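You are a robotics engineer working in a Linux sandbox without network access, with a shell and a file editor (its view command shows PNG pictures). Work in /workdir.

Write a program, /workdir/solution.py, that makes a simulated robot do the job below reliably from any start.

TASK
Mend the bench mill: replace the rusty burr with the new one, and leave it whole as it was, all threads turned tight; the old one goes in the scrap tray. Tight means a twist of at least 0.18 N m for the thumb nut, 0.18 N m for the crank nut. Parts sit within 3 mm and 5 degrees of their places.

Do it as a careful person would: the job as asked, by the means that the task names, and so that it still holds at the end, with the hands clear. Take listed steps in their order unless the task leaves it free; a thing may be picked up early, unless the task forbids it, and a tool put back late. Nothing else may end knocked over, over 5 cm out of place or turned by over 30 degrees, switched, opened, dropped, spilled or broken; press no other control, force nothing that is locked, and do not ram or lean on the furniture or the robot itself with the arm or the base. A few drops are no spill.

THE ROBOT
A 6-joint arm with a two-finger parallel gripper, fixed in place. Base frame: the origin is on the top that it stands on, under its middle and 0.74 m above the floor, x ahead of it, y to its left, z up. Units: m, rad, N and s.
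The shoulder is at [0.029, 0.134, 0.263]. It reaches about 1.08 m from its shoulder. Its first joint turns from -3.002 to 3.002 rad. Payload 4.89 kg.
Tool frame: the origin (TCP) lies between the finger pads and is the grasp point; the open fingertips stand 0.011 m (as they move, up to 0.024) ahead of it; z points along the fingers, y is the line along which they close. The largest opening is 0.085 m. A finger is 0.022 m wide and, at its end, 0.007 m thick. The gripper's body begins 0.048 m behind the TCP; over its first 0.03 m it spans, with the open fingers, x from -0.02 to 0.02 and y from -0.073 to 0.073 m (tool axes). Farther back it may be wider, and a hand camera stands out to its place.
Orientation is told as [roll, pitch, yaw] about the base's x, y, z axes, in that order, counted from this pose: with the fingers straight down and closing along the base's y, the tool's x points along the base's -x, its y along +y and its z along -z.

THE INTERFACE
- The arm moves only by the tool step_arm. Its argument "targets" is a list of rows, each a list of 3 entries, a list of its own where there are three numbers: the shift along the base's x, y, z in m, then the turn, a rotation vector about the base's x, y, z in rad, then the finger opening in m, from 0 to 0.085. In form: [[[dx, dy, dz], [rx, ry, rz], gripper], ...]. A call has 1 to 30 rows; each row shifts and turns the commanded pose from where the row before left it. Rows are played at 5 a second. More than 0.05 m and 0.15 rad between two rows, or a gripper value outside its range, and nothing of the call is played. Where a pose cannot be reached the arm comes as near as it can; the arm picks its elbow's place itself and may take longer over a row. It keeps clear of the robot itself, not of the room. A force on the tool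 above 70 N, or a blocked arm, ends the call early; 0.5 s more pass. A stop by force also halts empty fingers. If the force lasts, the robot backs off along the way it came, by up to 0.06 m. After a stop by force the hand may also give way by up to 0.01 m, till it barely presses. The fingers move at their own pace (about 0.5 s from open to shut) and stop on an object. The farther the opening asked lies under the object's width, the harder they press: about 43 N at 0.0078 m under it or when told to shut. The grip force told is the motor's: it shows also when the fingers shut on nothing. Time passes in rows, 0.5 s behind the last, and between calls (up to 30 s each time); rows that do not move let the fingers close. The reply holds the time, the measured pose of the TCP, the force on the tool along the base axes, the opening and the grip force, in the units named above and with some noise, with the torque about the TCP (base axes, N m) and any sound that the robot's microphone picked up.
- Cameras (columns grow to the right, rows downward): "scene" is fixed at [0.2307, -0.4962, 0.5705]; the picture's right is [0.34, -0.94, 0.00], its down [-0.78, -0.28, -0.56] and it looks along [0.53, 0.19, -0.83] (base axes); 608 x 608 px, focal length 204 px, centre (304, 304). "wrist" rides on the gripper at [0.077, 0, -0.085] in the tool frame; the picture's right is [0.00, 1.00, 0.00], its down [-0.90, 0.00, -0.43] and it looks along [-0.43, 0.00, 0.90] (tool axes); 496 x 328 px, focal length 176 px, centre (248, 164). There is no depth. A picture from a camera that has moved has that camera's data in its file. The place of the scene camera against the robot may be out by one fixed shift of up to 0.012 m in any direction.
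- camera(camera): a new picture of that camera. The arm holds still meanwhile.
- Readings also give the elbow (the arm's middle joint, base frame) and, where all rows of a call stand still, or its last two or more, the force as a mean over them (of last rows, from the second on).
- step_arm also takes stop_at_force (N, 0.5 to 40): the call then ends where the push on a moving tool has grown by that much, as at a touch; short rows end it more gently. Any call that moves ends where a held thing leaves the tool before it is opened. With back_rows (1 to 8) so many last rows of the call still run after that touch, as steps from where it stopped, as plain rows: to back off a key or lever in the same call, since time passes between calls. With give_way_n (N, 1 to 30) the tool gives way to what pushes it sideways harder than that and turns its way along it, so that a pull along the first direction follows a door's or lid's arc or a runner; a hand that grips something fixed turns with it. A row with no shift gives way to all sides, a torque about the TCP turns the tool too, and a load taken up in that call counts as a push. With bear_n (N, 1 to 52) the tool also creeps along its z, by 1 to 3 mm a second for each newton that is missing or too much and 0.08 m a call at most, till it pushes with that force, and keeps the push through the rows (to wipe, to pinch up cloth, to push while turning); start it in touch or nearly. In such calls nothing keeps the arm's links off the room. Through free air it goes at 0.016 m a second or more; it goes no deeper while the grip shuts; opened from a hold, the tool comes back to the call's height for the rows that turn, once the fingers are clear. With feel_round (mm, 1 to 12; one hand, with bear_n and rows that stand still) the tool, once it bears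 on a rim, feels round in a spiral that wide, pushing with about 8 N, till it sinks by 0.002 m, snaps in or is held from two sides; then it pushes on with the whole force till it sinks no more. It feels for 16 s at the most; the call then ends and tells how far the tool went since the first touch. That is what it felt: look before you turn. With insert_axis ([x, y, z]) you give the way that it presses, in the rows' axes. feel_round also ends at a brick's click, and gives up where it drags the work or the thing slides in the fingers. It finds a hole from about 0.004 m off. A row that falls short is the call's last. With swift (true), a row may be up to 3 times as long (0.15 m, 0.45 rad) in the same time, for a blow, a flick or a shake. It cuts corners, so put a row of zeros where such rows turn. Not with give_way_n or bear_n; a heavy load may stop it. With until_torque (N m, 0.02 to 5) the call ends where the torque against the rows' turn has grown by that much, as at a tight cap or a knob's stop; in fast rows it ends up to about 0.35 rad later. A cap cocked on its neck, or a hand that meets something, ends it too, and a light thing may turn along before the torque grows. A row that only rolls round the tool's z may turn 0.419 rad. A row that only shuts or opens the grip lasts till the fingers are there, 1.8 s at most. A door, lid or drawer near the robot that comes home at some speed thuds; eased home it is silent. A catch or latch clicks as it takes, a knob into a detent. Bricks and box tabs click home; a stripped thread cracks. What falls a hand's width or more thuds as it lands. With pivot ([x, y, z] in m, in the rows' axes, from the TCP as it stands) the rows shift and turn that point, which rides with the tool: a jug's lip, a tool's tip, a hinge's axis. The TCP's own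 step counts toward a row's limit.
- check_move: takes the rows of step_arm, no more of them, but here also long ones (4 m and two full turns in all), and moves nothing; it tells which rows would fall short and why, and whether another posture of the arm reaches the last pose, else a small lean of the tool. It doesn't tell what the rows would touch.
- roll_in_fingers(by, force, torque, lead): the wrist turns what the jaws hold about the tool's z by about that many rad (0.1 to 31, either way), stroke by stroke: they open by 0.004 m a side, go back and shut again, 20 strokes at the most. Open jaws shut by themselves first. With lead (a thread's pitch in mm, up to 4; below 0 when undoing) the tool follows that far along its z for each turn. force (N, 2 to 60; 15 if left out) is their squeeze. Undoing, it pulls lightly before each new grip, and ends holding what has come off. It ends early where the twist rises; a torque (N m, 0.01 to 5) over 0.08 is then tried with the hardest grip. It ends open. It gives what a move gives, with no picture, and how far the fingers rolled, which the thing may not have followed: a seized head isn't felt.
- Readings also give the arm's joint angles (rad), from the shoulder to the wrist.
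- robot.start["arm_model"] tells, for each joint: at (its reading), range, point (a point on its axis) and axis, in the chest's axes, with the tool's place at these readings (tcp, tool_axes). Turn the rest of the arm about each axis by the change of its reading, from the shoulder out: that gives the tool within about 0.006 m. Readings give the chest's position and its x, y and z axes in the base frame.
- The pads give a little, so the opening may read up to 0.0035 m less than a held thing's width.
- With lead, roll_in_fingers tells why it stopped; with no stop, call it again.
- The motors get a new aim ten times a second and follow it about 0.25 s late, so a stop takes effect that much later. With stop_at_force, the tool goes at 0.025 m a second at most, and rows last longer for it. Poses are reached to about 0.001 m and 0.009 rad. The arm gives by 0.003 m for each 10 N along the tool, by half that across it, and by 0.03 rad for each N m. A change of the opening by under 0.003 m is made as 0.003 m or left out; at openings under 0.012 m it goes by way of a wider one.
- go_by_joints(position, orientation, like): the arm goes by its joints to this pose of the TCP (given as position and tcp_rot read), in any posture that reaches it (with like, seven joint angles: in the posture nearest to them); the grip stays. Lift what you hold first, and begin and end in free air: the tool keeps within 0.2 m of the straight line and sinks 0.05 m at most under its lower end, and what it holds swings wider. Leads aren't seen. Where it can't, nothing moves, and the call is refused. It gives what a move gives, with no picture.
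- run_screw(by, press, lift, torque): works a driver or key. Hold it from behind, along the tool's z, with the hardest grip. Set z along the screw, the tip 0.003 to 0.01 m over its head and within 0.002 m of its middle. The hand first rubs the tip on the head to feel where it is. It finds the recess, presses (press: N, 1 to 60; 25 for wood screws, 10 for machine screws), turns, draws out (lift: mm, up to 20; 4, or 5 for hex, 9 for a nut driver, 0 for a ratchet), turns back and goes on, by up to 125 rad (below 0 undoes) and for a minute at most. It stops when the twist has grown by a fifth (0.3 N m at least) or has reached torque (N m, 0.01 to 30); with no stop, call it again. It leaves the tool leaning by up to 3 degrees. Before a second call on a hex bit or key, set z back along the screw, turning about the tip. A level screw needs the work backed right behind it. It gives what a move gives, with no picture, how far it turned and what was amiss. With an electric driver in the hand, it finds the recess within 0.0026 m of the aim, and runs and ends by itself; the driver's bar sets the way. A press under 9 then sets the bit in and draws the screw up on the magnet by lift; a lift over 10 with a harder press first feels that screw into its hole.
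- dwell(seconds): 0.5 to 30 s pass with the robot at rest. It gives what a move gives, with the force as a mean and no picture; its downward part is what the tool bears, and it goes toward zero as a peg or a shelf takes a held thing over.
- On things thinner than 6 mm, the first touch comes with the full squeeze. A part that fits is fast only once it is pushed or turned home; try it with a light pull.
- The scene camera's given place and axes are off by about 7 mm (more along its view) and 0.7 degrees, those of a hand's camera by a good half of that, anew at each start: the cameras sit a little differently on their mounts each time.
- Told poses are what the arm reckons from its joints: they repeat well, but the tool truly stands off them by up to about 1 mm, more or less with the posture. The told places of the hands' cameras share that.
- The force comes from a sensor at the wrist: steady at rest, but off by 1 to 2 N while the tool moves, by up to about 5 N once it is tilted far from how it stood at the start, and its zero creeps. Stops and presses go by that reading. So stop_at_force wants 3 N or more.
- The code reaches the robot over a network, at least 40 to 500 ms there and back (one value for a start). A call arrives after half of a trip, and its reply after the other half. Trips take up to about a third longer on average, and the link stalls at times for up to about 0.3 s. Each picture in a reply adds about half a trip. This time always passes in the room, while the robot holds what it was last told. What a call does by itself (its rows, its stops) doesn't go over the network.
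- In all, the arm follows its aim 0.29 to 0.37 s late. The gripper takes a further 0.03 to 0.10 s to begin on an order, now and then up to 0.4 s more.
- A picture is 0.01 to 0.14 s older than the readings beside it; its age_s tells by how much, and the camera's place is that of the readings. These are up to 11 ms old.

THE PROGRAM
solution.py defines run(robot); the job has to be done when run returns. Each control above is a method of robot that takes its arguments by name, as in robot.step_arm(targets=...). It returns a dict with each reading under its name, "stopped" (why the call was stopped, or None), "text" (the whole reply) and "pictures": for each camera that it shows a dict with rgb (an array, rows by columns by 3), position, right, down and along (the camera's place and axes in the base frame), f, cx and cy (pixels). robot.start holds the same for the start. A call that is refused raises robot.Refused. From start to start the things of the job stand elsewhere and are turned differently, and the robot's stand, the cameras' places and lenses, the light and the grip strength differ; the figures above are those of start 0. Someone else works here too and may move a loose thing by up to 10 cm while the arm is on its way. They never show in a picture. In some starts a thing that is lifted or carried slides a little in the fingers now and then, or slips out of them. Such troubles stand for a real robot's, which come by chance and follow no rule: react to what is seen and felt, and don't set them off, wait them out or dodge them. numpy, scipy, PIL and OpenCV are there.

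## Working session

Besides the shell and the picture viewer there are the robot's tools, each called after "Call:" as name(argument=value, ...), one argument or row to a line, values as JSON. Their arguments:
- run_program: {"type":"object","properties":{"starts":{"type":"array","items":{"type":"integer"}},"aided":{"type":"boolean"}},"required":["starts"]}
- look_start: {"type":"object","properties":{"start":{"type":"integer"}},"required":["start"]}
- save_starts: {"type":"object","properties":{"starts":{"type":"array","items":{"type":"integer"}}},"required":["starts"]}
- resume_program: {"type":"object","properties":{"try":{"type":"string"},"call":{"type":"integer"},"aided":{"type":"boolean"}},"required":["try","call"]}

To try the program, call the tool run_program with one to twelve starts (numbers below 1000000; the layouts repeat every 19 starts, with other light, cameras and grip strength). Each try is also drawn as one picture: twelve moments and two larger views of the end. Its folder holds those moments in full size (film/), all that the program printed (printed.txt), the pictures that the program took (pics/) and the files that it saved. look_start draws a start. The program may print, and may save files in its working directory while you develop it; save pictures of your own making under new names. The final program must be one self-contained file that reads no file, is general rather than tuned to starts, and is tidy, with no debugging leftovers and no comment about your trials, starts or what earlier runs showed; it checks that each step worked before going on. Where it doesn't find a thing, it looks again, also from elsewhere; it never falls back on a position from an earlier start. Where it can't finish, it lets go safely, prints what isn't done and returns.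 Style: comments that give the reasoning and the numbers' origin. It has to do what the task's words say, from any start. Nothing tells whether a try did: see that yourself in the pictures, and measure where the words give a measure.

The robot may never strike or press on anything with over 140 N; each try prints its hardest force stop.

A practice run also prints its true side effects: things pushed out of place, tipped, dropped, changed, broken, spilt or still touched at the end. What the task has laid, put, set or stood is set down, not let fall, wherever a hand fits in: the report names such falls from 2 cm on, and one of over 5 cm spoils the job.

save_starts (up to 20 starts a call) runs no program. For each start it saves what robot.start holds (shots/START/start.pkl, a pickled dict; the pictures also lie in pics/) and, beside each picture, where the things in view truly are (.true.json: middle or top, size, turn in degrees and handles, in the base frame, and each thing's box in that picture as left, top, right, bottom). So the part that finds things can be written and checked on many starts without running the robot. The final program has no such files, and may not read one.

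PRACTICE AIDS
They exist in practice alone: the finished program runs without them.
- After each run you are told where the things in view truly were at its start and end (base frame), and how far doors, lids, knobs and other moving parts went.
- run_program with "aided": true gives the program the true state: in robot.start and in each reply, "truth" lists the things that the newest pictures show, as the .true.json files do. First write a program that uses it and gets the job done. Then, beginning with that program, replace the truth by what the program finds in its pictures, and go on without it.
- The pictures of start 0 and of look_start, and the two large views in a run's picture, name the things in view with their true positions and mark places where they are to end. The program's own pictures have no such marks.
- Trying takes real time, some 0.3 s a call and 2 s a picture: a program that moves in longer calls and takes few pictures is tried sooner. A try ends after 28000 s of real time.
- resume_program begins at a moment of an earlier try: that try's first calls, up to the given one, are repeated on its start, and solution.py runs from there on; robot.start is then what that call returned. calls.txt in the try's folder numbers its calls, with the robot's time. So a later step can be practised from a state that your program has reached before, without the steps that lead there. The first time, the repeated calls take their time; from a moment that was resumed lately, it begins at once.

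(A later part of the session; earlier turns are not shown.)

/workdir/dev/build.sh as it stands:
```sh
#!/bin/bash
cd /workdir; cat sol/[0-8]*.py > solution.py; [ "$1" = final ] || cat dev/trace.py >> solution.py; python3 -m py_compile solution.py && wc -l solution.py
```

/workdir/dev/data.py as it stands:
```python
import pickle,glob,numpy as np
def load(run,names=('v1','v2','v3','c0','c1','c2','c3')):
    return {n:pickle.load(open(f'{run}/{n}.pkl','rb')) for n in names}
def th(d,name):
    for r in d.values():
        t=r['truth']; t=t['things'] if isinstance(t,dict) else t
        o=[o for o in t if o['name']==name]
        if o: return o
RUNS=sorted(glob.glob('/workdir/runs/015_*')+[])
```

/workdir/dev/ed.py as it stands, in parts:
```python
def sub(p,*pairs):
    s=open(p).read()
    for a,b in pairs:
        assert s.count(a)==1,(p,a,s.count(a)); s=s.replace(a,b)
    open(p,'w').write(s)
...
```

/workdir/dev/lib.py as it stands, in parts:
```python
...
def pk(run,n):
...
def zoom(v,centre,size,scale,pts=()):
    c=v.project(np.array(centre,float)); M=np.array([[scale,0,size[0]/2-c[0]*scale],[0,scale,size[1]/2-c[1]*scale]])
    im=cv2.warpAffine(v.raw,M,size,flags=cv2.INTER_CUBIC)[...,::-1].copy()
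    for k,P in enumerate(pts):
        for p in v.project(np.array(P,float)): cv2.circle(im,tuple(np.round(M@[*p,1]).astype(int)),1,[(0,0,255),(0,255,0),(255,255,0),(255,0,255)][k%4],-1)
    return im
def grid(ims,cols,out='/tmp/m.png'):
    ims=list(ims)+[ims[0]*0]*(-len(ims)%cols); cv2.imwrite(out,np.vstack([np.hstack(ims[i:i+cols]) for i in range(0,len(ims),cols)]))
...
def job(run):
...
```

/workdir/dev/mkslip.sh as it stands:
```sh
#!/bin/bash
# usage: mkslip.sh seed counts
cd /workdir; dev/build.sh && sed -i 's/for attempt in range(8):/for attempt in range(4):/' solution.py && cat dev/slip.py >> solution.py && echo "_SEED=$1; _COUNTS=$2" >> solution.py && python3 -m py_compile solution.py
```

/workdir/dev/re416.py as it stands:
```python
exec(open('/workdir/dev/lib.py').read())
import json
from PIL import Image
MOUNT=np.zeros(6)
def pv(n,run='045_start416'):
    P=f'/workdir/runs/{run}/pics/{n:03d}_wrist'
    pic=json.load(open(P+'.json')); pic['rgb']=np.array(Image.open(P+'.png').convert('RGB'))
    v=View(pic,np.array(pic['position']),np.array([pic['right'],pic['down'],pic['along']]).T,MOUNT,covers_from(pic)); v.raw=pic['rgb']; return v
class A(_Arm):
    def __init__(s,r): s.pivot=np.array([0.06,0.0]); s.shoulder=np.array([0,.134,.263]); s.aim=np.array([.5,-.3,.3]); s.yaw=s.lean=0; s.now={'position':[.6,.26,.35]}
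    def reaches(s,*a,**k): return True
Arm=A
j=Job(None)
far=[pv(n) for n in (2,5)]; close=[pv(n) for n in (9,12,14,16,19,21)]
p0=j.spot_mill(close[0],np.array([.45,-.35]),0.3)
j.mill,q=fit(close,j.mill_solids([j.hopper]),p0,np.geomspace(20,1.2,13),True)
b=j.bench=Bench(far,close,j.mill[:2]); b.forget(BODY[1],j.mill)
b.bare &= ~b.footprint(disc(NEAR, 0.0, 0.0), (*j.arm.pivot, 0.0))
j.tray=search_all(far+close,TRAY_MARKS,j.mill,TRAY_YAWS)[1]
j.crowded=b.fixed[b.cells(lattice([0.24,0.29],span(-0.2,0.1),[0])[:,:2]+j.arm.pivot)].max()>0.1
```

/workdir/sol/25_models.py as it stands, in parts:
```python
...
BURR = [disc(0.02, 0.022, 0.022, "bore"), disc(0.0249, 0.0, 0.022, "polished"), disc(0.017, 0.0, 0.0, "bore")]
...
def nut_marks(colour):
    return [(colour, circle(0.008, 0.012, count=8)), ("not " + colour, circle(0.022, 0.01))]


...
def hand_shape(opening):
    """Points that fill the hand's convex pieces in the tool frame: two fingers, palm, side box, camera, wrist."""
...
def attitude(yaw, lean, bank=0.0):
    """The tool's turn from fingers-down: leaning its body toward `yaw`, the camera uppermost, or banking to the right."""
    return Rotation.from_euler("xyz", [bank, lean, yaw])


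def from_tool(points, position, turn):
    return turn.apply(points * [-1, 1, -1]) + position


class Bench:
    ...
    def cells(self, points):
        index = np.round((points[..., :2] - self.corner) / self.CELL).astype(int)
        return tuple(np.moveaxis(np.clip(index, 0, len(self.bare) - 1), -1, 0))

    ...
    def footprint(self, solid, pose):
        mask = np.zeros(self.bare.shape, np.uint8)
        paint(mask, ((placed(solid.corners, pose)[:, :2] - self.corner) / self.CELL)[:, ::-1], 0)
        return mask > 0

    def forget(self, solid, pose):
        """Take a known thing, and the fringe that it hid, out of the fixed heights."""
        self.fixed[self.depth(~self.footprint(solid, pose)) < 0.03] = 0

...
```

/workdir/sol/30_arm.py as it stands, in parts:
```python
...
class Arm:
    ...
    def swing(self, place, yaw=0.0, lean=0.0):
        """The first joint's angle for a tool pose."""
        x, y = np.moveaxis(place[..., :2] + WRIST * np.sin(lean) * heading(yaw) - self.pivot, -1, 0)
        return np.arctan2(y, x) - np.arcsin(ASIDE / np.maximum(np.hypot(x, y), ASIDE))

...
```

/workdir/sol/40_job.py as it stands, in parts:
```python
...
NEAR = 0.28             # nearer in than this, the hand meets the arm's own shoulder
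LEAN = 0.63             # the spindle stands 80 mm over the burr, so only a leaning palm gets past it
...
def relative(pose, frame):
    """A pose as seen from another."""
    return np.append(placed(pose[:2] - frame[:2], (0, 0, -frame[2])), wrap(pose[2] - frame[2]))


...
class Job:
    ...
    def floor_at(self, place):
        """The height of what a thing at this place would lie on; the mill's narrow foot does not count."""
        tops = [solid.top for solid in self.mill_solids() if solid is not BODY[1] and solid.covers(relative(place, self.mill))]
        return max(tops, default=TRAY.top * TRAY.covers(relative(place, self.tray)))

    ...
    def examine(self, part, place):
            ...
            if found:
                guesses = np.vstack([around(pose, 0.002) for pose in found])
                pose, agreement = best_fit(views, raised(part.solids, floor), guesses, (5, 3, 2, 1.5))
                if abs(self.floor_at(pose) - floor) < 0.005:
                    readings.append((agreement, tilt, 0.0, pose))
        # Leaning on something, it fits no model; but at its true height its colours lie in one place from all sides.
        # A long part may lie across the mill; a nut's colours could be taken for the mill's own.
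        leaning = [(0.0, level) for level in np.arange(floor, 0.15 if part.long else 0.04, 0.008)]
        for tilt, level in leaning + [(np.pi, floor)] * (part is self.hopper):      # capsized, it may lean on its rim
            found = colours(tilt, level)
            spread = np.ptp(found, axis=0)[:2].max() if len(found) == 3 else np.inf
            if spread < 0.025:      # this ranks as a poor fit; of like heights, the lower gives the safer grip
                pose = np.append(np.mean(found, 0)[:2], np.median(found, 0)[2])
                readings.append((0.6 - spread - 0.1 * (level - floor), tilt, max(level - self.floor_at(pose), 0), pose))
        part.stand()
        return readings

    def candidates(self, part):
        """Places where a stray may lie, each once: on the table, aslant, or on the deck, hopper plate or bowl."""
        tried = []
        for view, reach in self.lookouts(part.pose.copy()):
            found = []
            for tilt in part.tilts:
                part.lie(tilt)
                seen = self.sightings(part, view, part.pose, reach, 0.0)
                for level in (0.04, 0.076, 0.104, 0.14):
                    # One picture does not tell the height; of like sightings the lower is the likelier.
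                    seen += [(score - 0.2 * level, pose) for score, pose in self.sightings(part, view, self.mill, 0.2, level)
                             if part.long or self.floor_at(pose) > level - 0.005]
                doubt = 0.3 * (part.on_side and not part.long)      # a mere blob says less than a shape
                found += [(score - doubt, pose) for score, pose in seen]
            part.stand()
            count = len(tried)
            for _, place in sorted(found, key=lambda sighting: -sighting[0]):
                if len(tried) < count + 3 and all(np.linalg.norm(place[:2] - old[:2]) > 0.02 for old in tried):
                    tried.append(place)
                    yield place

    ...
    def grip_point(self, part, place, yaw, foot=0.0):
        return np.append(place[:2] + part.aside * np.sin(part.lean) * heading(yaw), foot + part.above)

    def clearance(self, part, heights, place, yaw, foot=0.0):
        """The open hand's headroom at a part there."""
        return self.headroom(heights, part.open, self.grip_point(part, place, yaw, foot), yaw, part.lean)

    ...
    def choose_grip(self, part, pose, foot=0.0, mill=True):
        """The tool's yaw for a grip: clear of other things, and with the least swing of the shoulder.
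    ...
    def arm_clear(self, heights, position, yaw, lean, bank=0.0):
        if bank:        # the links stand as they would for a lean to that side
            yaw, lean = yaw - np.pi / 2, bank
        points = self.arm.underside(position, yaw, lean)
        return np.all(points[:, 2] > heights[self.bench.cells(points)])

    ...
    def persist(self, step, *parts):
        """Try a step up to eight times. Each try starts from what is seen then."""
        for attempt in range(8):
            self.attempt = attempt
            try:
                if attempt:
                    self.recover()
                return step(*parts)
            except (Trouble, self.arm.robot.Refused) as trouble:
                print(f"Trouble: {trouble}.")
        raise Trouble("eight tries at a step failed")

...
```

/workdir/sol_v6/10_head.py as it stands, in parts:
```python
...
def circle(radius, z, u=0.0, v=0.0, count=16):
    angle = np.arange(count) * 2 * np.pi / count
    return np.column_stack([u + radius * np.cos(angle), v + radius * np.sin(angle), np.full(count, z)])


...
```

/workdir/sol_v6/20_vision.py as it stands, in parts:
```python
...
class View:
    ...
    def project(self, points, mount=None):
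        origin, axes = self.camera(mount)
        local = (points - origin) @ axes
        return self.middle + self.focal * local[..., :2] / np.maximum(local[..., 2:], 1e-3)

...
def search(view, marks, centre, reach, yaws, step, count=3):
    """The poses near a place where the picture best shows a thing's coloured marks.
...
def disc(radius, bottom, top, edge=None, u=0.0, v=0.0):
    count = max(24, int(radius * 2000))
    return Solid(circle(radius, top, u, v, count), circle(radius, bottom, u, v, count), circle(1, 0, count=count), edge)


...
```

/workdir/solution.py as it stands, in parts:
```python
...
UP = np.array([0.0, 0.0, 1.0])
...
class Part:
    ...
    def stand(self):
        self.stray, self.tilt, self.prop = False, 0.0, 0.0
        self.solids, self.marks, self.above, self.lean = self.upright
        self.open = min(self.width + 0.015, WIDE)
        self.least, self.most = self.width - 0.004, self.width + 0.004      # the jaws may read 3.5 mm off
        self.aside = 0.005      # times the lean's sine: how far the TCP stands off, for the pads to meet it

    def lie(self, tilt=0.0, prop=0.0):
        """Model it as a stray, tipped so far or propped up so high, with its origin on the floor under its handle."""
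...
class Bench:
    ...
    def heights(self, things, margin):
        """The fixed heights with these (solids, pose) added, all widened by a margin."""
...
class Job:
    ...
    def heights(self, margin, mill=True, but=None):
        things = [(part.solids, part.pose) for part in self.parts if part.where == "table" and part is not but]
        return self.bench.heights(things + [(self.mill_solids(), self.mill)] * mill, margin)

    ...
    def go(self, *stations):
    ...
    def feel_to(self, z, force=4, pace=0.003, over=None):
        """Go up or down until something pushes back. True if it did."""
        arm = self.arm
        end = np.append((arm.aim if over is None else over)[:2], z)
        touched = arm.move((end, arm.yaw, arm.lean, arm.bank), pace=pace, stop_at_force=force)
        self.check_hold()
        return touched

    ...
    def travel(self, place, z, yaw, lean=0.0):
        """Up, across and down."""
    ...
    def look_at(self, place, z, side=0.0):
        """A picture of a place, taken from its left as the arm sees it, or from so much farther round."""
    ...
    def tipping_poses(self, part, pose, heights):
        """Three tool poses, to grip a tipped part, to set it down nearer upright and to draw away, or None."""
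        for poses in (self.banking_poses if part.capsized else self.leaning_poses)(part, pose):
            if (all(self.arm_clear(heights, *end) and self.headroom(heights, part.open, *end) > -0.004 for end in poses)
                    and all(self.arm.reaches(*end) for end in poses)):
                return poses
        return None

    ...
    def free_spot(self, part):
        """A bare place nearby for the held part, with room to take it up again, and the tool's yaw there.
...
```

```bash
cd /workdir; cat > /tmp/e.py <<'E'
exec(open('/workdir/dev/ed.py').read())
sub('sol/40_job.py',
('''                doubt = 0.3 * (part.on_side and not part.long)      # a mere blob says less than a shape
''','''                # A mere blob says less than a shape, and a dark shape less than a coloured one.
                doubt = 0.3 * (part.on_side and not part.long) + 0.15 * part.capsized
'''),
("      # capsized, it may lean on its rim","      # it may lean while capsized, too"))
E
python3 /tmp/e.py; cat > /tmp/a.py <<'E'
exec(open('/workdir/dev/re416.py').read())
for p in j.parts: p.where='table'; p.pose=np.array([0.75,-0.3,0])
j.new_burr.where='mill'; j.old_burr.where='tray'; j.crank.pose=np.array([.6,-.5,0]); j.crank_nut.pose=np.array([.56,-.48,0])
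h=j.hopper; h.where='lost'; h.pose=np.array([.43,-.39,np.radians(147)])
j.lookouts=lambda place: iter([(pv(486),.16),(pv(513),.16)])
for c in j.candidates(h): print('cand',c*[1e3,1e3,57.3])
E
python3 /tmp/a.py; dev/build.sh; sed -i 's/for attempt in range(8):/for attempt in range(3):/' solution.py; cat dev/h416b.py >> solution.py; echo "_CASES=[((.82,-.20),0.0,0.0)]" >> solution.py; python3 -m py_compile solution.py
```

```text
cand [ 512.   -284.    137.01]
cand [ 531.65 -297.35  132.01]
cand [ 209.65 -201.35  177.01]
cand [ 535.65 -327.35  137.01]
cand [ 490.   -312.    142.01]
cand [ 500.   -268.    127.01]
1628 solution.py
```

Call:
resume_program(
  try="045_start416",
  call=431,
  aided=true,
)

```text
start 416: the program ran to its end; ended at 1294 s after 91 calls; force stops 0; side effects: none; picture: runs/051_start416/film.png
truly, at the start (base frame, m): bench mill middle [0.41, -0.4, 0.089], turned -33.0 degrees; burr middle [0.205, -0.38, 0.011], turned 43.0 degrees; copper hopper middle [0.41, -0.4, 0.123], turned -33.0 degrees; mill crank middle [0.433, -0.365, 0.173], turned 57.0 degrees; thumb nut middle [0.35, -0.361, 0.112], turned -33.0 degrees; thumb nut middle [0.471, -0.439, 0.112], turned -33.0 degrees; crank nut middle [0.41, -0.4, 0.174], turned -33.0 degrees; rusty burr middle [0.41, -0.4, 0.087], turned -33.0 degrees; burr scrap top [0.652, -0.38, 0.004], turned 0.0 degrees; leaflet middle [0.52, -0.094, 0.133], turned 20.0 degrees
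truly, at the end (base frame, m): bench mill middle [0.41, -0.4, 0.089], turned -33.0 degrees; grinding cone middle [0.41, -0.4, 0.086], turned -33.0 degrees; burr middle [0.41, -0.4, 0.087], turned -39.0 degrees; copper hopper middle [0.31, -0.58, 0.025], turned 128.0 degrees; mill crank middle [0.672, -0.514, 0.019], turned 10.0 degrees; thumb nut middle [0.695, -0.279, 0.008], turned 51.0 degrees; crank nut middle [0.57, -0.501, 0.008], turned -175.0 degrees; rusty burr middle [0.65, -0.376, 0.015], turned -7.0 degrees; burr scrap top [0.652, -0.38, 0.004], turned 0.0 degrees; white grounds cup middle [0.537, -0.595, 0.019], turned -14.0 degrees; scrap tray middle [0.652, -0.38, 0.013], turned 0.0 degrees
['stopped', 'text', 'time_s', 'position', 'tcp_rot', 'contact_force', 'mean force', 'moment', 'width', 'grasp_force', 'joint angles', 'elbow', "joints allow a turn about the tool's z of", 'chest position', 'chest axes', 'truth', 'pictures', 'arm_model']
found 3.141592653589793 0.0 [ 0.513  -0.2866  5.4458] []
now [([0.817, -0.197, 0.025], -48.0, 180)]
recovered table [ 0.3103 -0.5794  2.2332] [([0.31, -0.58, 0.025], 128.0, 0)]
```

```bash
cd /workdir; dev/mkslip.sh 77 "(2,1,0,0,0,0,0)"; cat >> solution.py <<'E'
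_sv=Job.survey
def survey(s):
    _sv(s); h=s.hopper; h.lie(np.pi); h.lean=0.0; h.turn=0.0
    place,yaw=s.free_spot(h); poses=s.tipping_poses(h,np.append(place,yaw),s.heights(0.01)); print('bank at',place,None if poses is None else np.round(poses[1][1:],2))
    if poses:
        a,b,c=poses; s.travel(a[0],a[0][2]+0.04,*a[1:]); s.go((b[0]+0.04*UP,*b[1:])); print('touched',s.feel_to(b[0][2]+0.002,3)); s.go(c)
    h.stand(); s.look_at(place,0.3)
Job.survey=survey
E
python3 -m py_compile solution.py
```

```text
1628 solution.py
```

Call:
run_program(
  starts=[8,1,7,22,25],
  aided=true,
)

```text
start 8: the program ran to its end; ended at 2178 s after 795 calls; force stops 0; side effects: none; picture: runs/052_start8/film.png
truly, at the start (base frame, m): bench mill middle [0.426, -0.368, 0.089], turned 45.0 degrees; grinding cone middle [0.426, -0.367, 0.086], turned 45.0 degrees; burr middle [0.228, -0.217, 0.011], turned 166.0 degrees; copper hopper middle [0.426, -0.367, 0.123], turned 45.0 degrees; mill crank middle [0.396, -0.338, 0.172], turned 135.0 degrees; thumb nut middle [0.375, -0.419, 0.112], turned 45.0 degrees; thumb nut middle [0.477, -0.316, 0.112], turned 45.0 degrees; crank nut middle [0.426, -0.368, 0.174], turned 45.0 degrees; burr scrap top [0.652, -0.33, 0.004], turned 0.0 degrees; leaflet middle [0.444, 0.002, 0.133], turned 3.0 degrees
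truly, at the end (base frame, m): bench mill middle [0.425, -0.367, 0.089], turned 45.0 degrees; grinding cone middle [0.425, -0.367, 0.086], turned 45.0 degrees; burr middle [0.228, -0.217, 0.011], turned 167.0 degrees; copper hopper middle [0.608, -0.187, 0.025], turned 177.0 degrees; thumb nut middle [0.606, -0.468, 0.008], turned 116.0 degrees; thumb nut middle [0.545, -0.448, 0.008], turned 50.0 degrees; crank nut middle [0.83, -0.549, 0.008], turned 82.0 degrees; rusty burr middle [0.687, -0.468, 0.011], turned 119.0 degrees; scrap tray middle [0.652, -0.33, 0.013], turned 0.0 degrees; white grounds cup middle [0.537, -0.545, 0.019], turned -14.0 degrees
bank at [ 0.8064 -0.1675] [-0.4  0.   1.1]
touched False
Trouble: the hand has no room at the crank nut.
Trouble: the hand has no room at the crank nut.
Trouble: the hand has no room at the crank nut.
Trouble: the crank nut is not where the fingers shut.

start 1: the program ran to its end; ended at 2030 s after 796 calls; force stops 0; side effects: none; picture: runs/052_start1/film.png
truly, at the start (base frame, m): bench mill middle [0.501, -0.326, 0.089], turned -10.0 degrees; grinding cone middle [0.501, -0.326, 0.086], turned -10.0 degrees; burr middle [0.271, -0.344, 0.011], turned 89.0 degrees; copper hopper middle [0.501, -0.326, 0.123], turned -10.0 degrees; mill crank middle [0.508, -0.284, 0.173], turned 80.0 degrees; thumb nut middle [0.43, -0.314, 0.112], turned -10.0 degrees; thumb nut middle [0.572, -0.338, 0.112], turned -10.0 degrees; crank nut middle [0.501, -0.326, 0.174], turned -10.0 degrees; rusty burr middle [0.501, -0.326, 0.087], turned -10.0 degrees; burr scrap top [0.702, -0.33, 0.004], turned 0.0 degrees; leaflet middle [0.64, -0.006, 0.133], turned -2.0 degrees; scrap tray middle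 [0.702, -0.33, 0.013], turned 0.0 degrees
truly, at the end (base frame, m): bench mill middle [0.501, -0.325, 0.089], turned -10.0 degrees; grinding cone middle [0.501, -0.325, 0.086], turned -10.0 degrees; burr middle [0.271, -0.344, 0.011], turned 89.0 degrees; copper hopper middle [0.661, -0.185, 0.035], turned 1.0 degrees; mill crank middle [0.396, -0.506, 0.019], turned 85.0 degrees; thumb nut middle [0.361, -0.205, 0.008], turned 50.0 degrees; thumb nut middle [0.641, -0.465, 0.008], turned 59.0 degrees; rusty burr middle [0.501, -0.466, 0.011], turned -101.0 degrees; burr scrap top [0.702, -0.33, 0.004], turned 0.0 degrees; white grounds cup middle [0.587, -0.545, 0.019], turned -14.0 degrees; scrap tray middle [0.702, -0.33, 0.013], turned 0.0 degrees
bank at [ 0.4202 -0.4649] [-0.09  0.    1.1 ]
touched False
Trouble: the crank nut is not where the fingers shut.
Trouble: the hand has no room at the crank nut.
Trouble: the hand has no room at the crank nut.
Trouble: the crank nut is nowhere to be seen.

start 7: the program ran to its end; ended at 1621 s after 666 calls; force stops 0; side effects: burr top on the floor; picture: runs/052_start7/film.png
truly, at the start (base frame, m): bench mill middle [0.436, -0.41, 0.089], turned 5.0 degrees; grinding cone middle [0.436, -0.41, 0.086], turned 5.0 degrees; burr middle [0.178, -0.312, 0.011], turned -38.0 degrees; copper hopper middle [0.436, -0.41, 0.123], turned 5.0 degrees; mill crank middle [0.432, -0.368, 0.173], turned 95.0 degrees; thumb nut middle [0.365, -0.417, 0.112], turned 5.0 degrees; thumb nut middle [0.508, -0.404, 0.112], turned 5.0 degrees; crank nut middle [0.436, -0.41, 0.174], turned 5.0 degrees; rusty burr middle [0.436, -0.41, 0.087], turned 5.0 degrees; burr scrap top [0.652, -0.38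, 0.004], turned 0.0 degrees; leaflet middle [0.43, -0.104, 0.133], turned 14.0 degrees
truly, at the end (base frame, m): bench mill middle [0.436, -0.41, 0.089], turned 5.0 degrees; grinding cone middle [0.436, -0.41, 0.086], turned 5.0 degrees; burr middle [0.178, -0.312, 0.011], turned -38.0 degrees; copper hopper middle [0.795, -0.111, 0.025], turned 11.0 degrees; mill crank middle [0.832, -0.231, 0.019], turned 153.0 degrees; thumb nut middle [0.636, -0.53, 0.008], turned 0.0 degrees; thumb nut middle [0.577, -0.51, 0.008], turned -36.0 degrees; rusty burr middle [0.595, -0.251, 0.011], turned -12.0 degrees; burr scrap top [0.652, -0.38, 0.004], turned 0.0 degrees; scrap tray middle [0.652, -0.38, 0.013], turned 0.0 degrees; leaflet middle [0.43, -0.103, 0.133], turned 13.0 degrees; white grounds cup middle [0.537, -0.595, 0.019], turned -14.0 degrees
bank at [ 0.7967 -0.1706] [-0.41  0.    1.1 ]
touched False
Trouble: the hand has no room at the crank nut.
Trouble: the hand has no room at the crank nut.
Trouble: the hand has no room at the crank nut.
Trouble: the hand has no room at the crank nut.

start 22: the program ran to its end; ended at 2603 s after 999 calls; force stops 0; side effects: none; picture: runs/052_start22/film.png
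truly, at the start (base frame, m): bench mill middle [0.543, -0.387, 0.089], turned -12.0 degrees; grinding cone middle [0.543, -0.387, 0.086], turned -12.0 degrees; burr middle [0.568, -0.227, 0.011], turned 78.0 degrees; copper hopper middle [0.543, -0.387, 0.123], turned -12.0 degrees; mill crank middle [0.552, -0.345, 0.173], turned 78.0 degrees; thumb nut middle [0.473, -0.372, 0.112], turned -12.0 degrees; thumb nut middle [0.614, -0.402, 0.112], turned -12.0 degrees; crank nut middle [0.543, -0.387, 0.174], turned -12.0 degrees; rusty burr middle [0.543, -0.387, 0.087], turned -12.0 degrees; burr scrap top [0.752, -0.33, 0.004], turned 0.0 degrees; leaflet middle [0.637, -0.046, 0.133], turned 11.0 degrees
truly, at the end (base frame, m): bench mill middle [0.543, -0.387, 0.089], turned -12.0 degrees; grinding cone middle [0.543, -0.387, 0.086], turned -12.0 degrees; burr middle [0.568, -0.227, 0.011], turned 78.0 degrees; copper hopper middle [0.303, -0.506, 0.025], turned -48.0 degrees; mill crank middle [0.589, -0.485, 0.024], turned 149.0 degrees; thumb nut middle [0.383, -0.467, 0.008], turned -40.0 degrees; thumb nut middle [0.723, -0.466, 0.008], turned 64.0 degrees; crank nut middle [0.445, -0.529, 0.008], turned 22.0 degrees; rusty burr middle [0.363, -0.387, 0.011], turned -89.0 degrees; burr scrap top [0.752, -0.33, 0.004], turned 0.0 degrees; white grounds cup middle [0.638, -0.546, 0.019], turned -14.0 degrees; scrap tray middle [0.752, -0.33, 0.013], turned 0.0 degrees; leaflet middle [0.637, -0.046, 0.133], turned 11.0 degrees
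bank at [ 0.4231 -0.5063] [-0.64  0.    1.1 ]
touched False
Trouble: the hand has no room at the crank.
Trouble: the hand has no room at the crank.
Trouble: the hand has no room at the crank.
Trouble: the hand has no room at the crank.

start 25: the program ran to its end; ended at 1373 s after 557 calls; force stops 0; side effects: none; picture: runs/052_start25/film.png
truly, at the start (base frame, m): bench mill middle [0.498, -0.336, 0.089], turned -24.0 degrees; grinding cone middle [0.498, -0.336, 0.086], turned -24.0 degrees; burr middle [0.371, -0.507, 0.011], turned -25.0 degrees; copper hopper middle [0.498, -0.336, 0.123], turned -24.0 degrees; mill crank middle [0.515, -0.297, 0.172], turned 66.0 degrees; thumb nut middle [0.432, -0.307, 0.112], turned -24.0 degrees; thumb nut middle [0.564, -0.365, 0.112], turned -24.0 degrees; crank nut middle [0.498, -0.336, 0.174], turned -24.0 degrees; rusty burr middle [0.498, -0.336, 0.087], turned -24.0 degrees; burr scrap top [0.752, -0.33, 0.004], turned 0.0 degrees
truly, at the end (base frame, m): bench mill middle [0.497, -0.336, 0.089], turned -24.0 degrees; grinding cone middle [0.497, -0.336, 0.086], turned -24.0 degrees; burr middle [0.371, -0.507, 0.011], turned -25.0 degrees; copper hopper middle [0.258, -0.396, 0.025], turned -22.0 degrees; mill crank middle [0.537, -0.191, 0.019], turned 159.0 degrees; thumb nut middle [0.318, -0.317, 0.008], turned 36.0 degrees; thumb nut middle [0.638, -0.436, 0.008], turned -29.0 degrees; crank nut middle [0.354, -0.194, 0.008], turned -82.0 degrees; rusty burr middle [0.518, -0.496, 0.011], turned -91.0 degrees; burr scrap top [0.752, -0.33, 0.004], turned 0.0 degrees; white grounds cup middle [0.637, -0.545, 0.019], turned -14.0 degrees; scrap tray middle [0.752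, -0.33, 0.013], turned 0.0 degrees
bank at [ 0.2778 -0.3561] [-0.83  0.    1.1 ]
touched False
Trouble: the crank nut is not where the fingers shut.
```

```bash
cd /workdir; for s in 8 1 7 22; do echo "--- $s"; grep -n "^@@\|^!!" runs/052_start$s/trace.txt | awk '/@@ examine/{ if($0 ~ /\[\(0\.(5[5-9]|[6-9])|\[\(1\.0/) print; next} {print}' | cut -c1-190 | awk 'NR<=13'; done
```

```text
--- 8
113:@@ slip crank nut dir -77 after 102 mm
116:!! TROUBLE the crank nut dropped
178:@@ examine #91 crank nut [(1.0, 0, 0, [512, -421, 0]), (0.847, 180, 0, [512, -421, 0])] truth [([0.512, -0.421, 0.008], 94.0, 0)]
189:@@ recovered at #103 287.1
201:@@ slip crank nut dir -40 after 38 mm
204:!! TROUBLE the crank nut dropped
290:@@ examine #132 crank nut [(0.584, 0, 0, [539, -523, 0]), (0.581, 0, 8, [537, -524, 0])] truth [([0.83, -0.549, 0.008], 82.0, 180)]
399:@@ examine #158 crank nut [(0.656, 90, 0, [400, -309, 136]), (0.423, 50, 0, [408, -304, 307])] truth [([0.83, -0.549, 0.008], 82.0, 180)]
400:!! TROUBLE the hand has no room at the crank nut
936:@@ examine #275 crank nut [(0.554, 90, 0, [385, -455, 51]), (0.439, 50, 0, [382, -452, 129])] truth [([0.83, -0.549, 0.008], 82.0, 180)]
976:!! TROUBLE the hand has no room at the crank nut
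1040:@@ examine #296 crank nut [(0.576, 0, 0, [333, -379, 0]), (0.462, 90, 0, [336, -381, 318])] truth [([0.83, -0.549, 0.008], 82.0, 180)]
1340:@@ examine #367 crank nut [(0.643, 90, 0, [367, -349, 316]), (0.429, 50, 0, [356, -351, 146])] truth [([0.83, -0.549, 0.008], 82.0, 180)]
--- 1
104:@@ slip crank nut dir 64 after 97 mm
107:!! TROUBLE the crank nut dropped
352:@@ examine #143 crank nut [(0.598, 90, 0, [418, -255, -8]), (0.598, 0, 0, [414, -255, 0])] truth [([0.513, -0.225, 0.008], 176.0, 0)]
664:!! TROUBLE the crank nut is not where the fingers shut
847:@@ examine #251 crank nut [(0.587, 0, 8, [395, -333, 0]), (0.584, 0, 16, [395, -333, 0])] truth [([0.513, -0.225, 0.008], 176.0, 0)]
910:@@ examine #267 crank nut [(0.578, 0, 24, [403, -287, 0]), (0.576, 0, 16, [404, -286, 0])] truth [([0.513, -0.225, 0.008], 176.0, 0)]
1144:@@ examine #314 crank nut [(0.576, 0, 0, [398, -300, 0]), (0.476, 90, 0, [403, -305, -8])] truth [([0.513, -0.225, 0.008], 176.0, 0)]
1228:@@ examine #331 crank nut [(0.598, 0, 0, [597, -330, 0]), (0.593, 0, 8, [598, -330, 0])] truth [([0.513, -0.225, 0.008], 176.0, 0)]
1277:!! TROUBLE the hand has no room at the crank nut
1341:@@ examine #360 crank nut [(0.741, 0, 0, [512, -224, 0]), (0.667, 180, 0, [513, -225, 0])] truth [([0.513, -0.225, 0.008], 176.0, 0)]
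1381:!! TROUBLE the hand has no room at the crank nut
1896:!! TROUBLE the crank nut is nowhere to be seen
1897:!! TROUBLE eight tries at a step failed
--- 7
103:@@ slip crank nut dir -47 after 61 mm
106:!! TROUBLE the crank nut dropped
287:@@ examine #123 crank nut [(0.566, 90, 0, [475, -350, 270]), (0.409, 180, 0, [472, -353, 0])] truth [([0.474, -0.65, 0.008], 8.0, 0)]
372:@@ examine #141 crank nut [(0.986, 0, 0, [475, -650, 0]), (0.68, 180, 0, [475, -650, 0])] truth [([0.474, -0.65, 0.008], 8.0, 0)]
382:@@ recovered at #152 393.2
394:@@ slip crank nut dir -39 after 23 mm
397:!! TROUBLE the crank nut dropped
498:@@ examine #181 crank nut [(0.56, 90, 0, [377, -355, 92]), (0.442, 50, 0, [373, -353, 109])] truth [([0.447, -0.423, 0.123], -133.0, 112)]
644:!! TROUBLE the arm did not get to where it was sent
781:@@ examine #250 crank nut [(0.584, 0, 24, [331, -379, 0]), (0.582, 0, 16, [332, -380, 0])] truth [([0.447, -0.423, 0.123], -133.0, 112)]
820:@@ examine #258 crank nut [(0.584, 0, 16, [332, -387, 0]), (0.583, 0, 32, [329, -390, 0])] truth [([0.447, -0.423, 0.123], -133.0, 112)]
859:@@ examine #266 crank nut [(0.77, 90, 0, [491, -351, 276]), (0.472, 50, 0, [482, -352, 99])] truth [([0.447, -0.423, 0.123], -133.0, 112)]
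860:!! TROUBLE the hand has no room at the crank nut
--- 22
104:@@ slip crank nut dir 162 after 90 mm
107:!! TROUBLE the crank nut dropped
313:@@ examine #123 crank nut [(0.579, 0, 8, [438, -386, 0]), (0.576, 0, 16, [437, -387, 0])] truth [([0.408, -0.152, 0.011], 21.0, 52)]
648:@@ examine #192 crank nut [(0.568, 90, 0, [641, -393, 346]), (0.33, 50, 0, [642, -391, 172])] truth [([0.408, -0.152, 0.011], 21.0, 52)]
711:@@ examine #208 crank nut [(0.776, 50, 0, [409, -150, 56]), (0.594, 0, 0, [410, -150, 0])] truth [([0.408, -0.152, 0.011], 21.0, 52)]
783:@@ examine #248 crank nut [(0.932, 50, 0, [363, -266, 285]), (0.596, 0, 0, [363, -264, 0])] truth [([0.362, -0.265, 0.011], -106.0, 52)]
850:@@ examine #267 crank nut [(0.966, 0, 0, [363, -267, 0]), (0.63, 180, 0, [363, -267, 0])] truth [([0.363, -0.268, 0.008], -96.0, 0)]
851:@@ recovered at #267 726.7
863:@@ slip crank nut dir -142 after 66 mm
866:!! TROUBLE the crank nut dropped
928:@@ examine #288 crank nut [(0.992, 180, 0, [574, -559, 0]), (0.748, 0, 0, [574, -559, 0])] truth [([0.574, -0.559, 0.008], 165.0, 180)]
998:@@ examine #321 crank nut [(0.976, 180, 0, [443, -527, 0]), (0.599, 0, 0, [443, -527, 0])] truth [([0.443, -0.528, 0.008], 167.0, 180)]
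1065:@@ examine #340 crank nut [(0.963, 90, 0, [444, -528, -1]), (0.597, 0, 8, [441, -528, 0])] truth [([0.44, -0.529, 0.012], 89.0, 90)]
```

```bash
cd /workdir; for s in 1 8; do awk '/dropped/{k++} k=='$([ $s = 1 ] && echo 1 || echo 2)' && /PIC look_at/{printf "%s ",$1; n++} n>=5{exit}' runs/052_start$s/trace.txt; echo; done; grep -n "^@@\|^!!" runs/052_start22/trace.txt | awk '/slip crank dir/{f=1} f' | awk '/@@ examine/{ if($0 ~ /\[\(0\.(5[5-9]|[6-9])|\[\(1\.0/) print; next} {print}' | cut -c1-190 | head -8
cat > /tmp/a.py <<'E'
exec(open('/workdir/dev/lib.py').read())
ims=[]
for run,k,P in (('052_start1',1,[.513,-.225,.008]),('052_start8',2,[.83,-.549,.008])):
    T=open(f'/workdir/runs/{run}/trace.txt').read().split('dropped')[k]
    ns=[int(x) for x in re.findall(r'#(\d+) PIC look_at',T)][:3]
    for n in ns:
        v=pk(run,n); im=v.raw[...,::-1].copy(); c=tuple(v.project(np.array(P)).round().astype(int)); cv2.circle(im,c,14,(0,0,255),1)
        d=cv2.cvtColor((v.maps['dark']*255).astype(np.uint8),cv2.COLOR_GRAY2BGR); cv2.circle(d,c,14,(0,0,255),1)
        print(run,n,search(v,nut_marks('dark'),np.array(P),0.01,[0],0.002,1)[0][0])
        ims.append(np.vstack([im,d]))
grid(ims,3)
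E
python3 /tmp/a.py
```

```text
#94 #120 #146 #165 #193 
#117 #143 #164 #190 #216 
1158:@@ slip crank dir -66 after 45 mm
1161:!! TROUBLE the crank dropped
1294:@@ examine #400 crank [(0.698, 0, 0, [557, -456, 416]), (0.597, 0, 8, [557, -463, 418])] truth [([0.59, -0.484, 0.024], 147.0, 14)]
1438:@@ examine #418 crank [(0.731, 0, 0, [555, -458, 417]), (0.597, 0, 8, [556, -463, 418])] truth [([0.59, -0.484, 0.024], 147.0, 14)]
1515:@@ examine #426 crank [(0.671, 0, 0, [555, -458, 418]), (0.595, 0, 8, [557, -463, 418])] truth [([0.59, -0.484, 0.024], 147.0, 14)]
1592:@@ examine #434 crank [(0.633, 0, 0, [554, -458, 418]), (0.341, -86, 0, [544, -464, 410])] truth [([0.59, -0.484, 0.024], 147.0, 14)]
1703:@@ examine #446 crank [(0.683, 0, 0, [557, -455, 415]), (0.416, -86, 0, [546, -471, 416])] truth [([0.59, -0.484, 0.024], 147.0, 14)]
1822:!! TROUBLE the hand has no room at the crank
052_start1 94 0.8456768
052_start1 120 0.9598659
052_start1 146 0.84676284
052_start8 117 0.99601436
052_start8 143 0.0
052_start8 164 0.98833746
```

View /tmp/m.png

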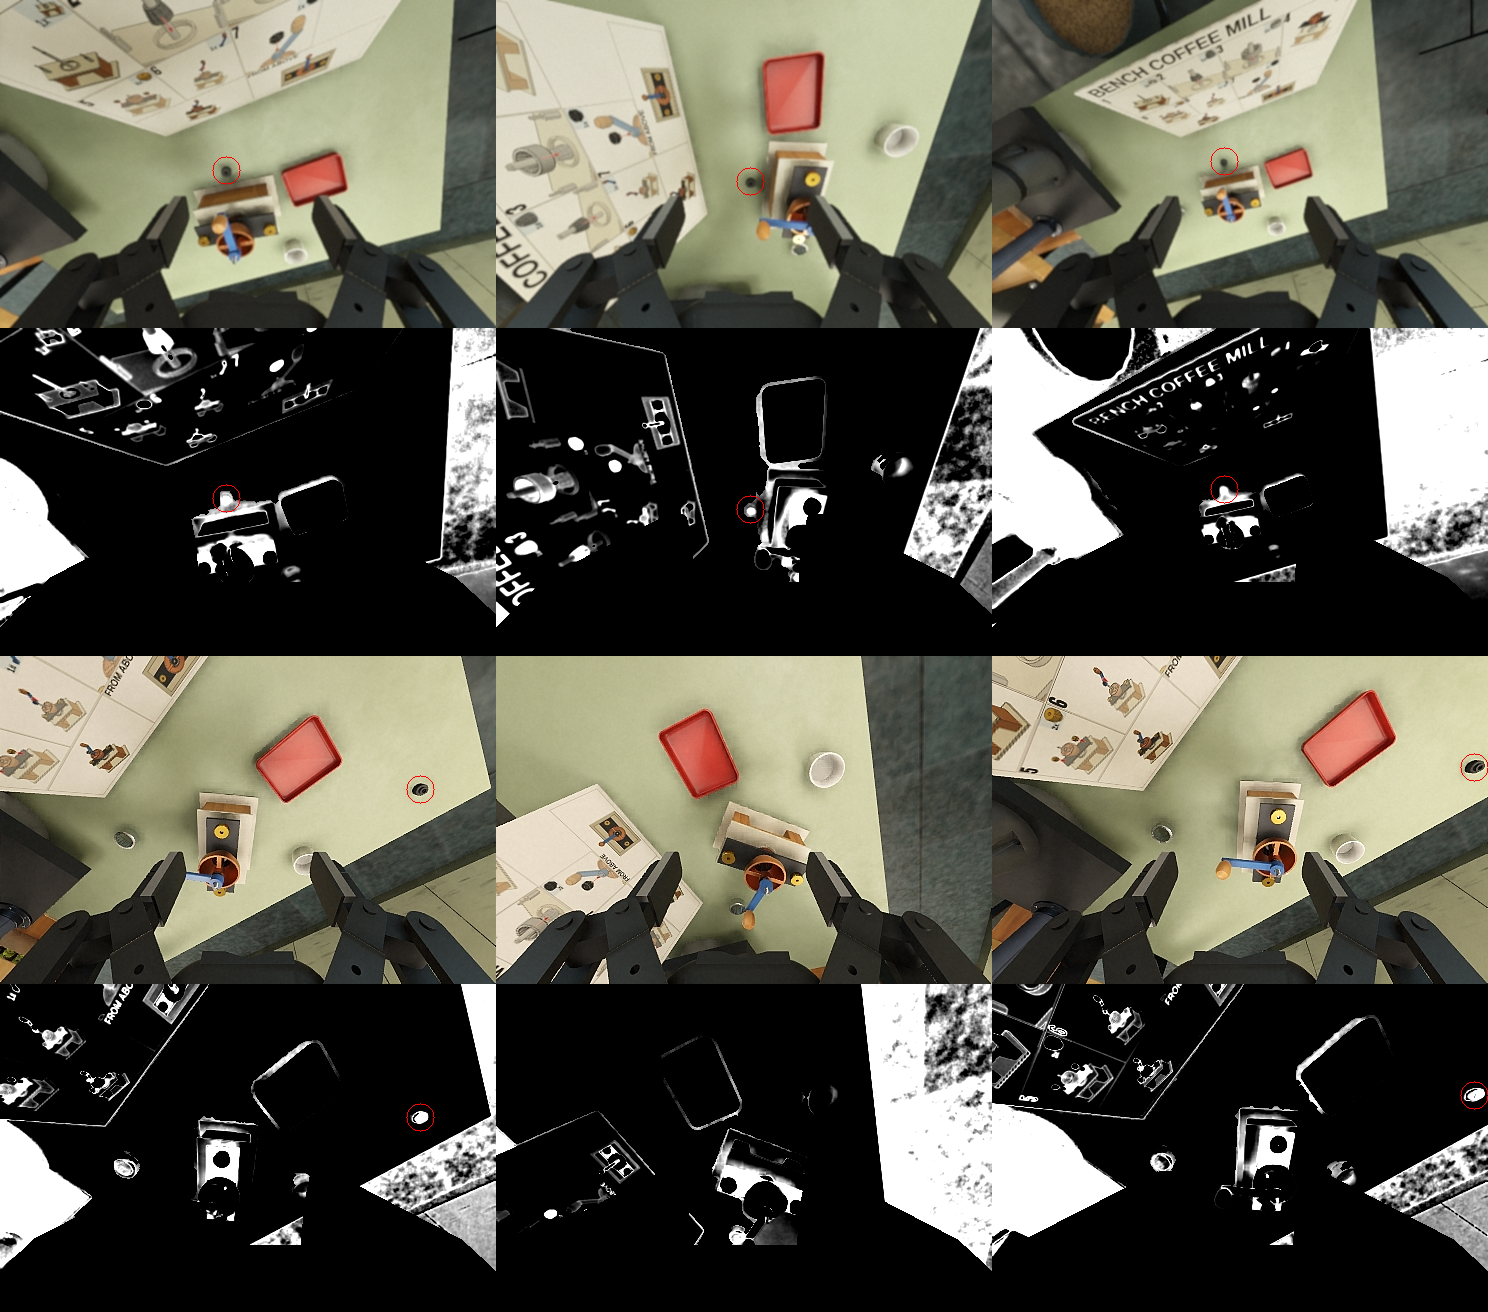

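```bash
cd /workdir; sed -n 1815,1823p runs/052_start22/trace.txt | cut -c1-120 | tail -4; grep -n "check_move" runs/052_start22/calls.txt | awk '$1+0>440 && $1+0<700' | cut -d: -f1 | tr '\n' ' ' | cut -c1-300; cat > /tmp/a.py <<'E'
exec(open('/workdir/dev/lib.py').read())
import re
run='052_start22'
T=open(f'/workdir/runs/{run}/trace.txt').read()
j=job(run); b=j.bench
b.bare &= ~b.footprint(disc(NEAR, 0.0, 0.0), (*j.arm.pivot, 0.0))
j.new_burr.where='table'; j.new_burr.pose=np.array([.568,-.227,0]); b.forget(BURR[1],j.new_burr.pose)
j.crank_nut.where='table'; j.crank_nut.pose=np.array([.445,-.529,0])
c=j.crank; c.where='lost'; c.pose=np.array([.555,-.458,np.radians(417)]); c.lie(0,0)
print('rel',relative(c.pose,j.mill),'floor',j.floor_at(c.pose),c.above,c.open)
H=j.heights(0.0,but=c)
for lean in (0,LEAN/2,LEAN):
    c.lean=lean
    print(lean,[(int(np.degrees(y)),int(1e3*j.clearance(c,H,c.pose,y)),bool(j.arm_clear(H,j.grip_point(c,c.pose,y),y,lean))) for y in j.arm.swing(c.pose)+np.radians(np.arange(-160,161,30))])
try: print(j.choose_grip(c,c.pose),c.lean)
except Trouble as t: print(t)
grid([zoom(pk(run,n),[.57,-.46,.02],(450,380),3.2) for n in (396,398,400)],3)
E
python3 /tmp/a.py
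```

```text
   search sightings<examine [(0.65, [539.0, -429.0, 388.0]), (0.51, [561.0, -421.0, 363.0])]
@@ examine #471 crank [(0.42, 86, 0, [535, -396, 424]), (0.305, -86, 0, [546, -399, 374])] truth [([0.59, -0.484, 0.024]
!! TROUBLE the hand has no room at the crank
#472 1264.8 recover<persist [ 557.2 -404.8  303.3] [-0.003, -0.003, 1.201] F [-0.2, 0.3, -0.6] Mz 0.04 w 0.0848 j1 -0.89
444 453 467 477 485 494 507 515 524 536 544 553 565 578 586 595 608 616 625 637 645 654 666 677 687 695 
rel [ 0.03 -0.07  1.2 ] floor 0.0 0.034699999999999995 0.052
0 [(-214, -94, True), (-184, -125, True), (-154, -125, True), (-124, -94, True), (-94, -61, True), (-64, -61, True), (-34, -94, True), (-4, -125, True), (25, -125, True), (55, -94, True), (85, -61, True)]
0.315 [(-214, -113, True), (-184, -128, True), (-154, -123, True), (-124, -59, True), (-94, -56, True), (-64, -64, True), (-34, -84, True), (-4, -123, True), (25, -128, True), (55, -113, True), (85, -86, True)]
0.63 [(-214, -127, True), (-184, -128, True), (-154, -119, True), (-124, -55, True), (-94, -50, True), (-64, -64, True), (-34, -78, True), (-4, -124, True), (25, -128, True), (55, -127, False), (85, -102, True)]
the hand has no room at the crank
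```

View /tmp/m.png

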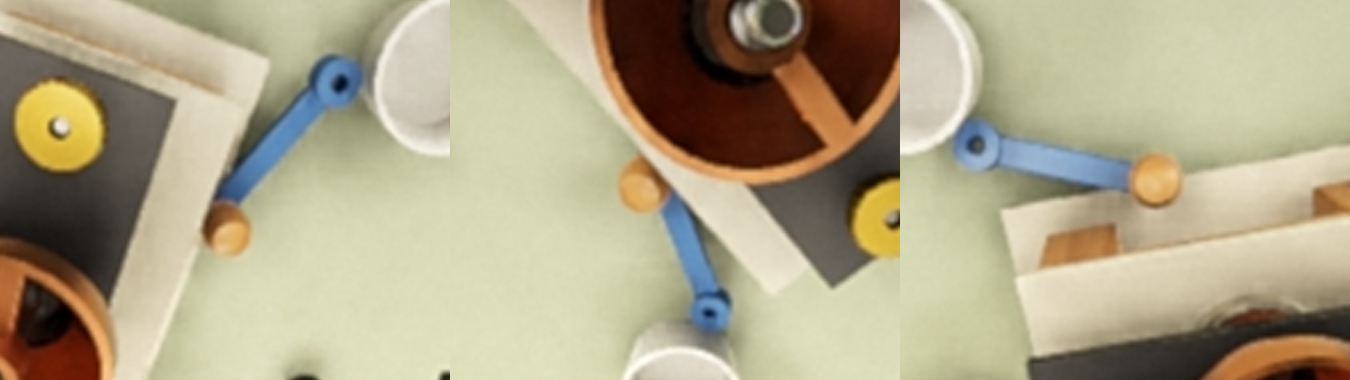

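```bash
cd /workdir; sed -i '$d' /tmp/a.py; sed -i '/^for lean in/,$d' /tmp/a.py; cat >> /tmp/a.py <<'E'
print(relative(c.pose,j.mill)*1e3,np.degrees(j.mill[2]))
for yd in (-114,-104,-94):
  for lean in (0.315,0.63):
    y=np.radians(yd); c.lean=lean
    P=from_tool(np.vstack(hand_shape(c.open)),j.grip_point(c,c.pose,y),attitude(y,lean)); d=P[:,2]-H[b.cells(P)]; i=d.argmin()
    print(yd,lean,int(d[i]*1e3),(P[i]*1e3).round(),(relative(P[i],j.mill)[:2]*1e3).round(),H[b.cells(P[i])],b.fixed[b.cells(P[i])],(d<0).sum())
E
python3 /tmp/a.py
```

```text
rel [ 0.03 -0.07  1.2 ] floor 0.0 0.034699999999999995 0.052
[  26.37  -67.72 1201.31] 348.17
-114 0.315 -56 [ 536. -437.   19.] [  3. -51.] 0.076 0.0 30
-114 0.63 -50 [ 536. -438.   25.] [  3. -52.] 0.076 0.0 5
-104 0.315 -56 [ 533. -440.   19.] [  1. -55.] 0.076 0.0 14
-104 0.63 10 [ 581. -460.   21.] [ 53. -65.] 0.01 0.0 0
-94 0.315 -56 [ 582. -448.   19.] [ 51. -52.] 0.076 0.0 19
-94 0.63 -50 [ 582. -449.   25.] [ 51. -54.] 0.076 0.0 4
```

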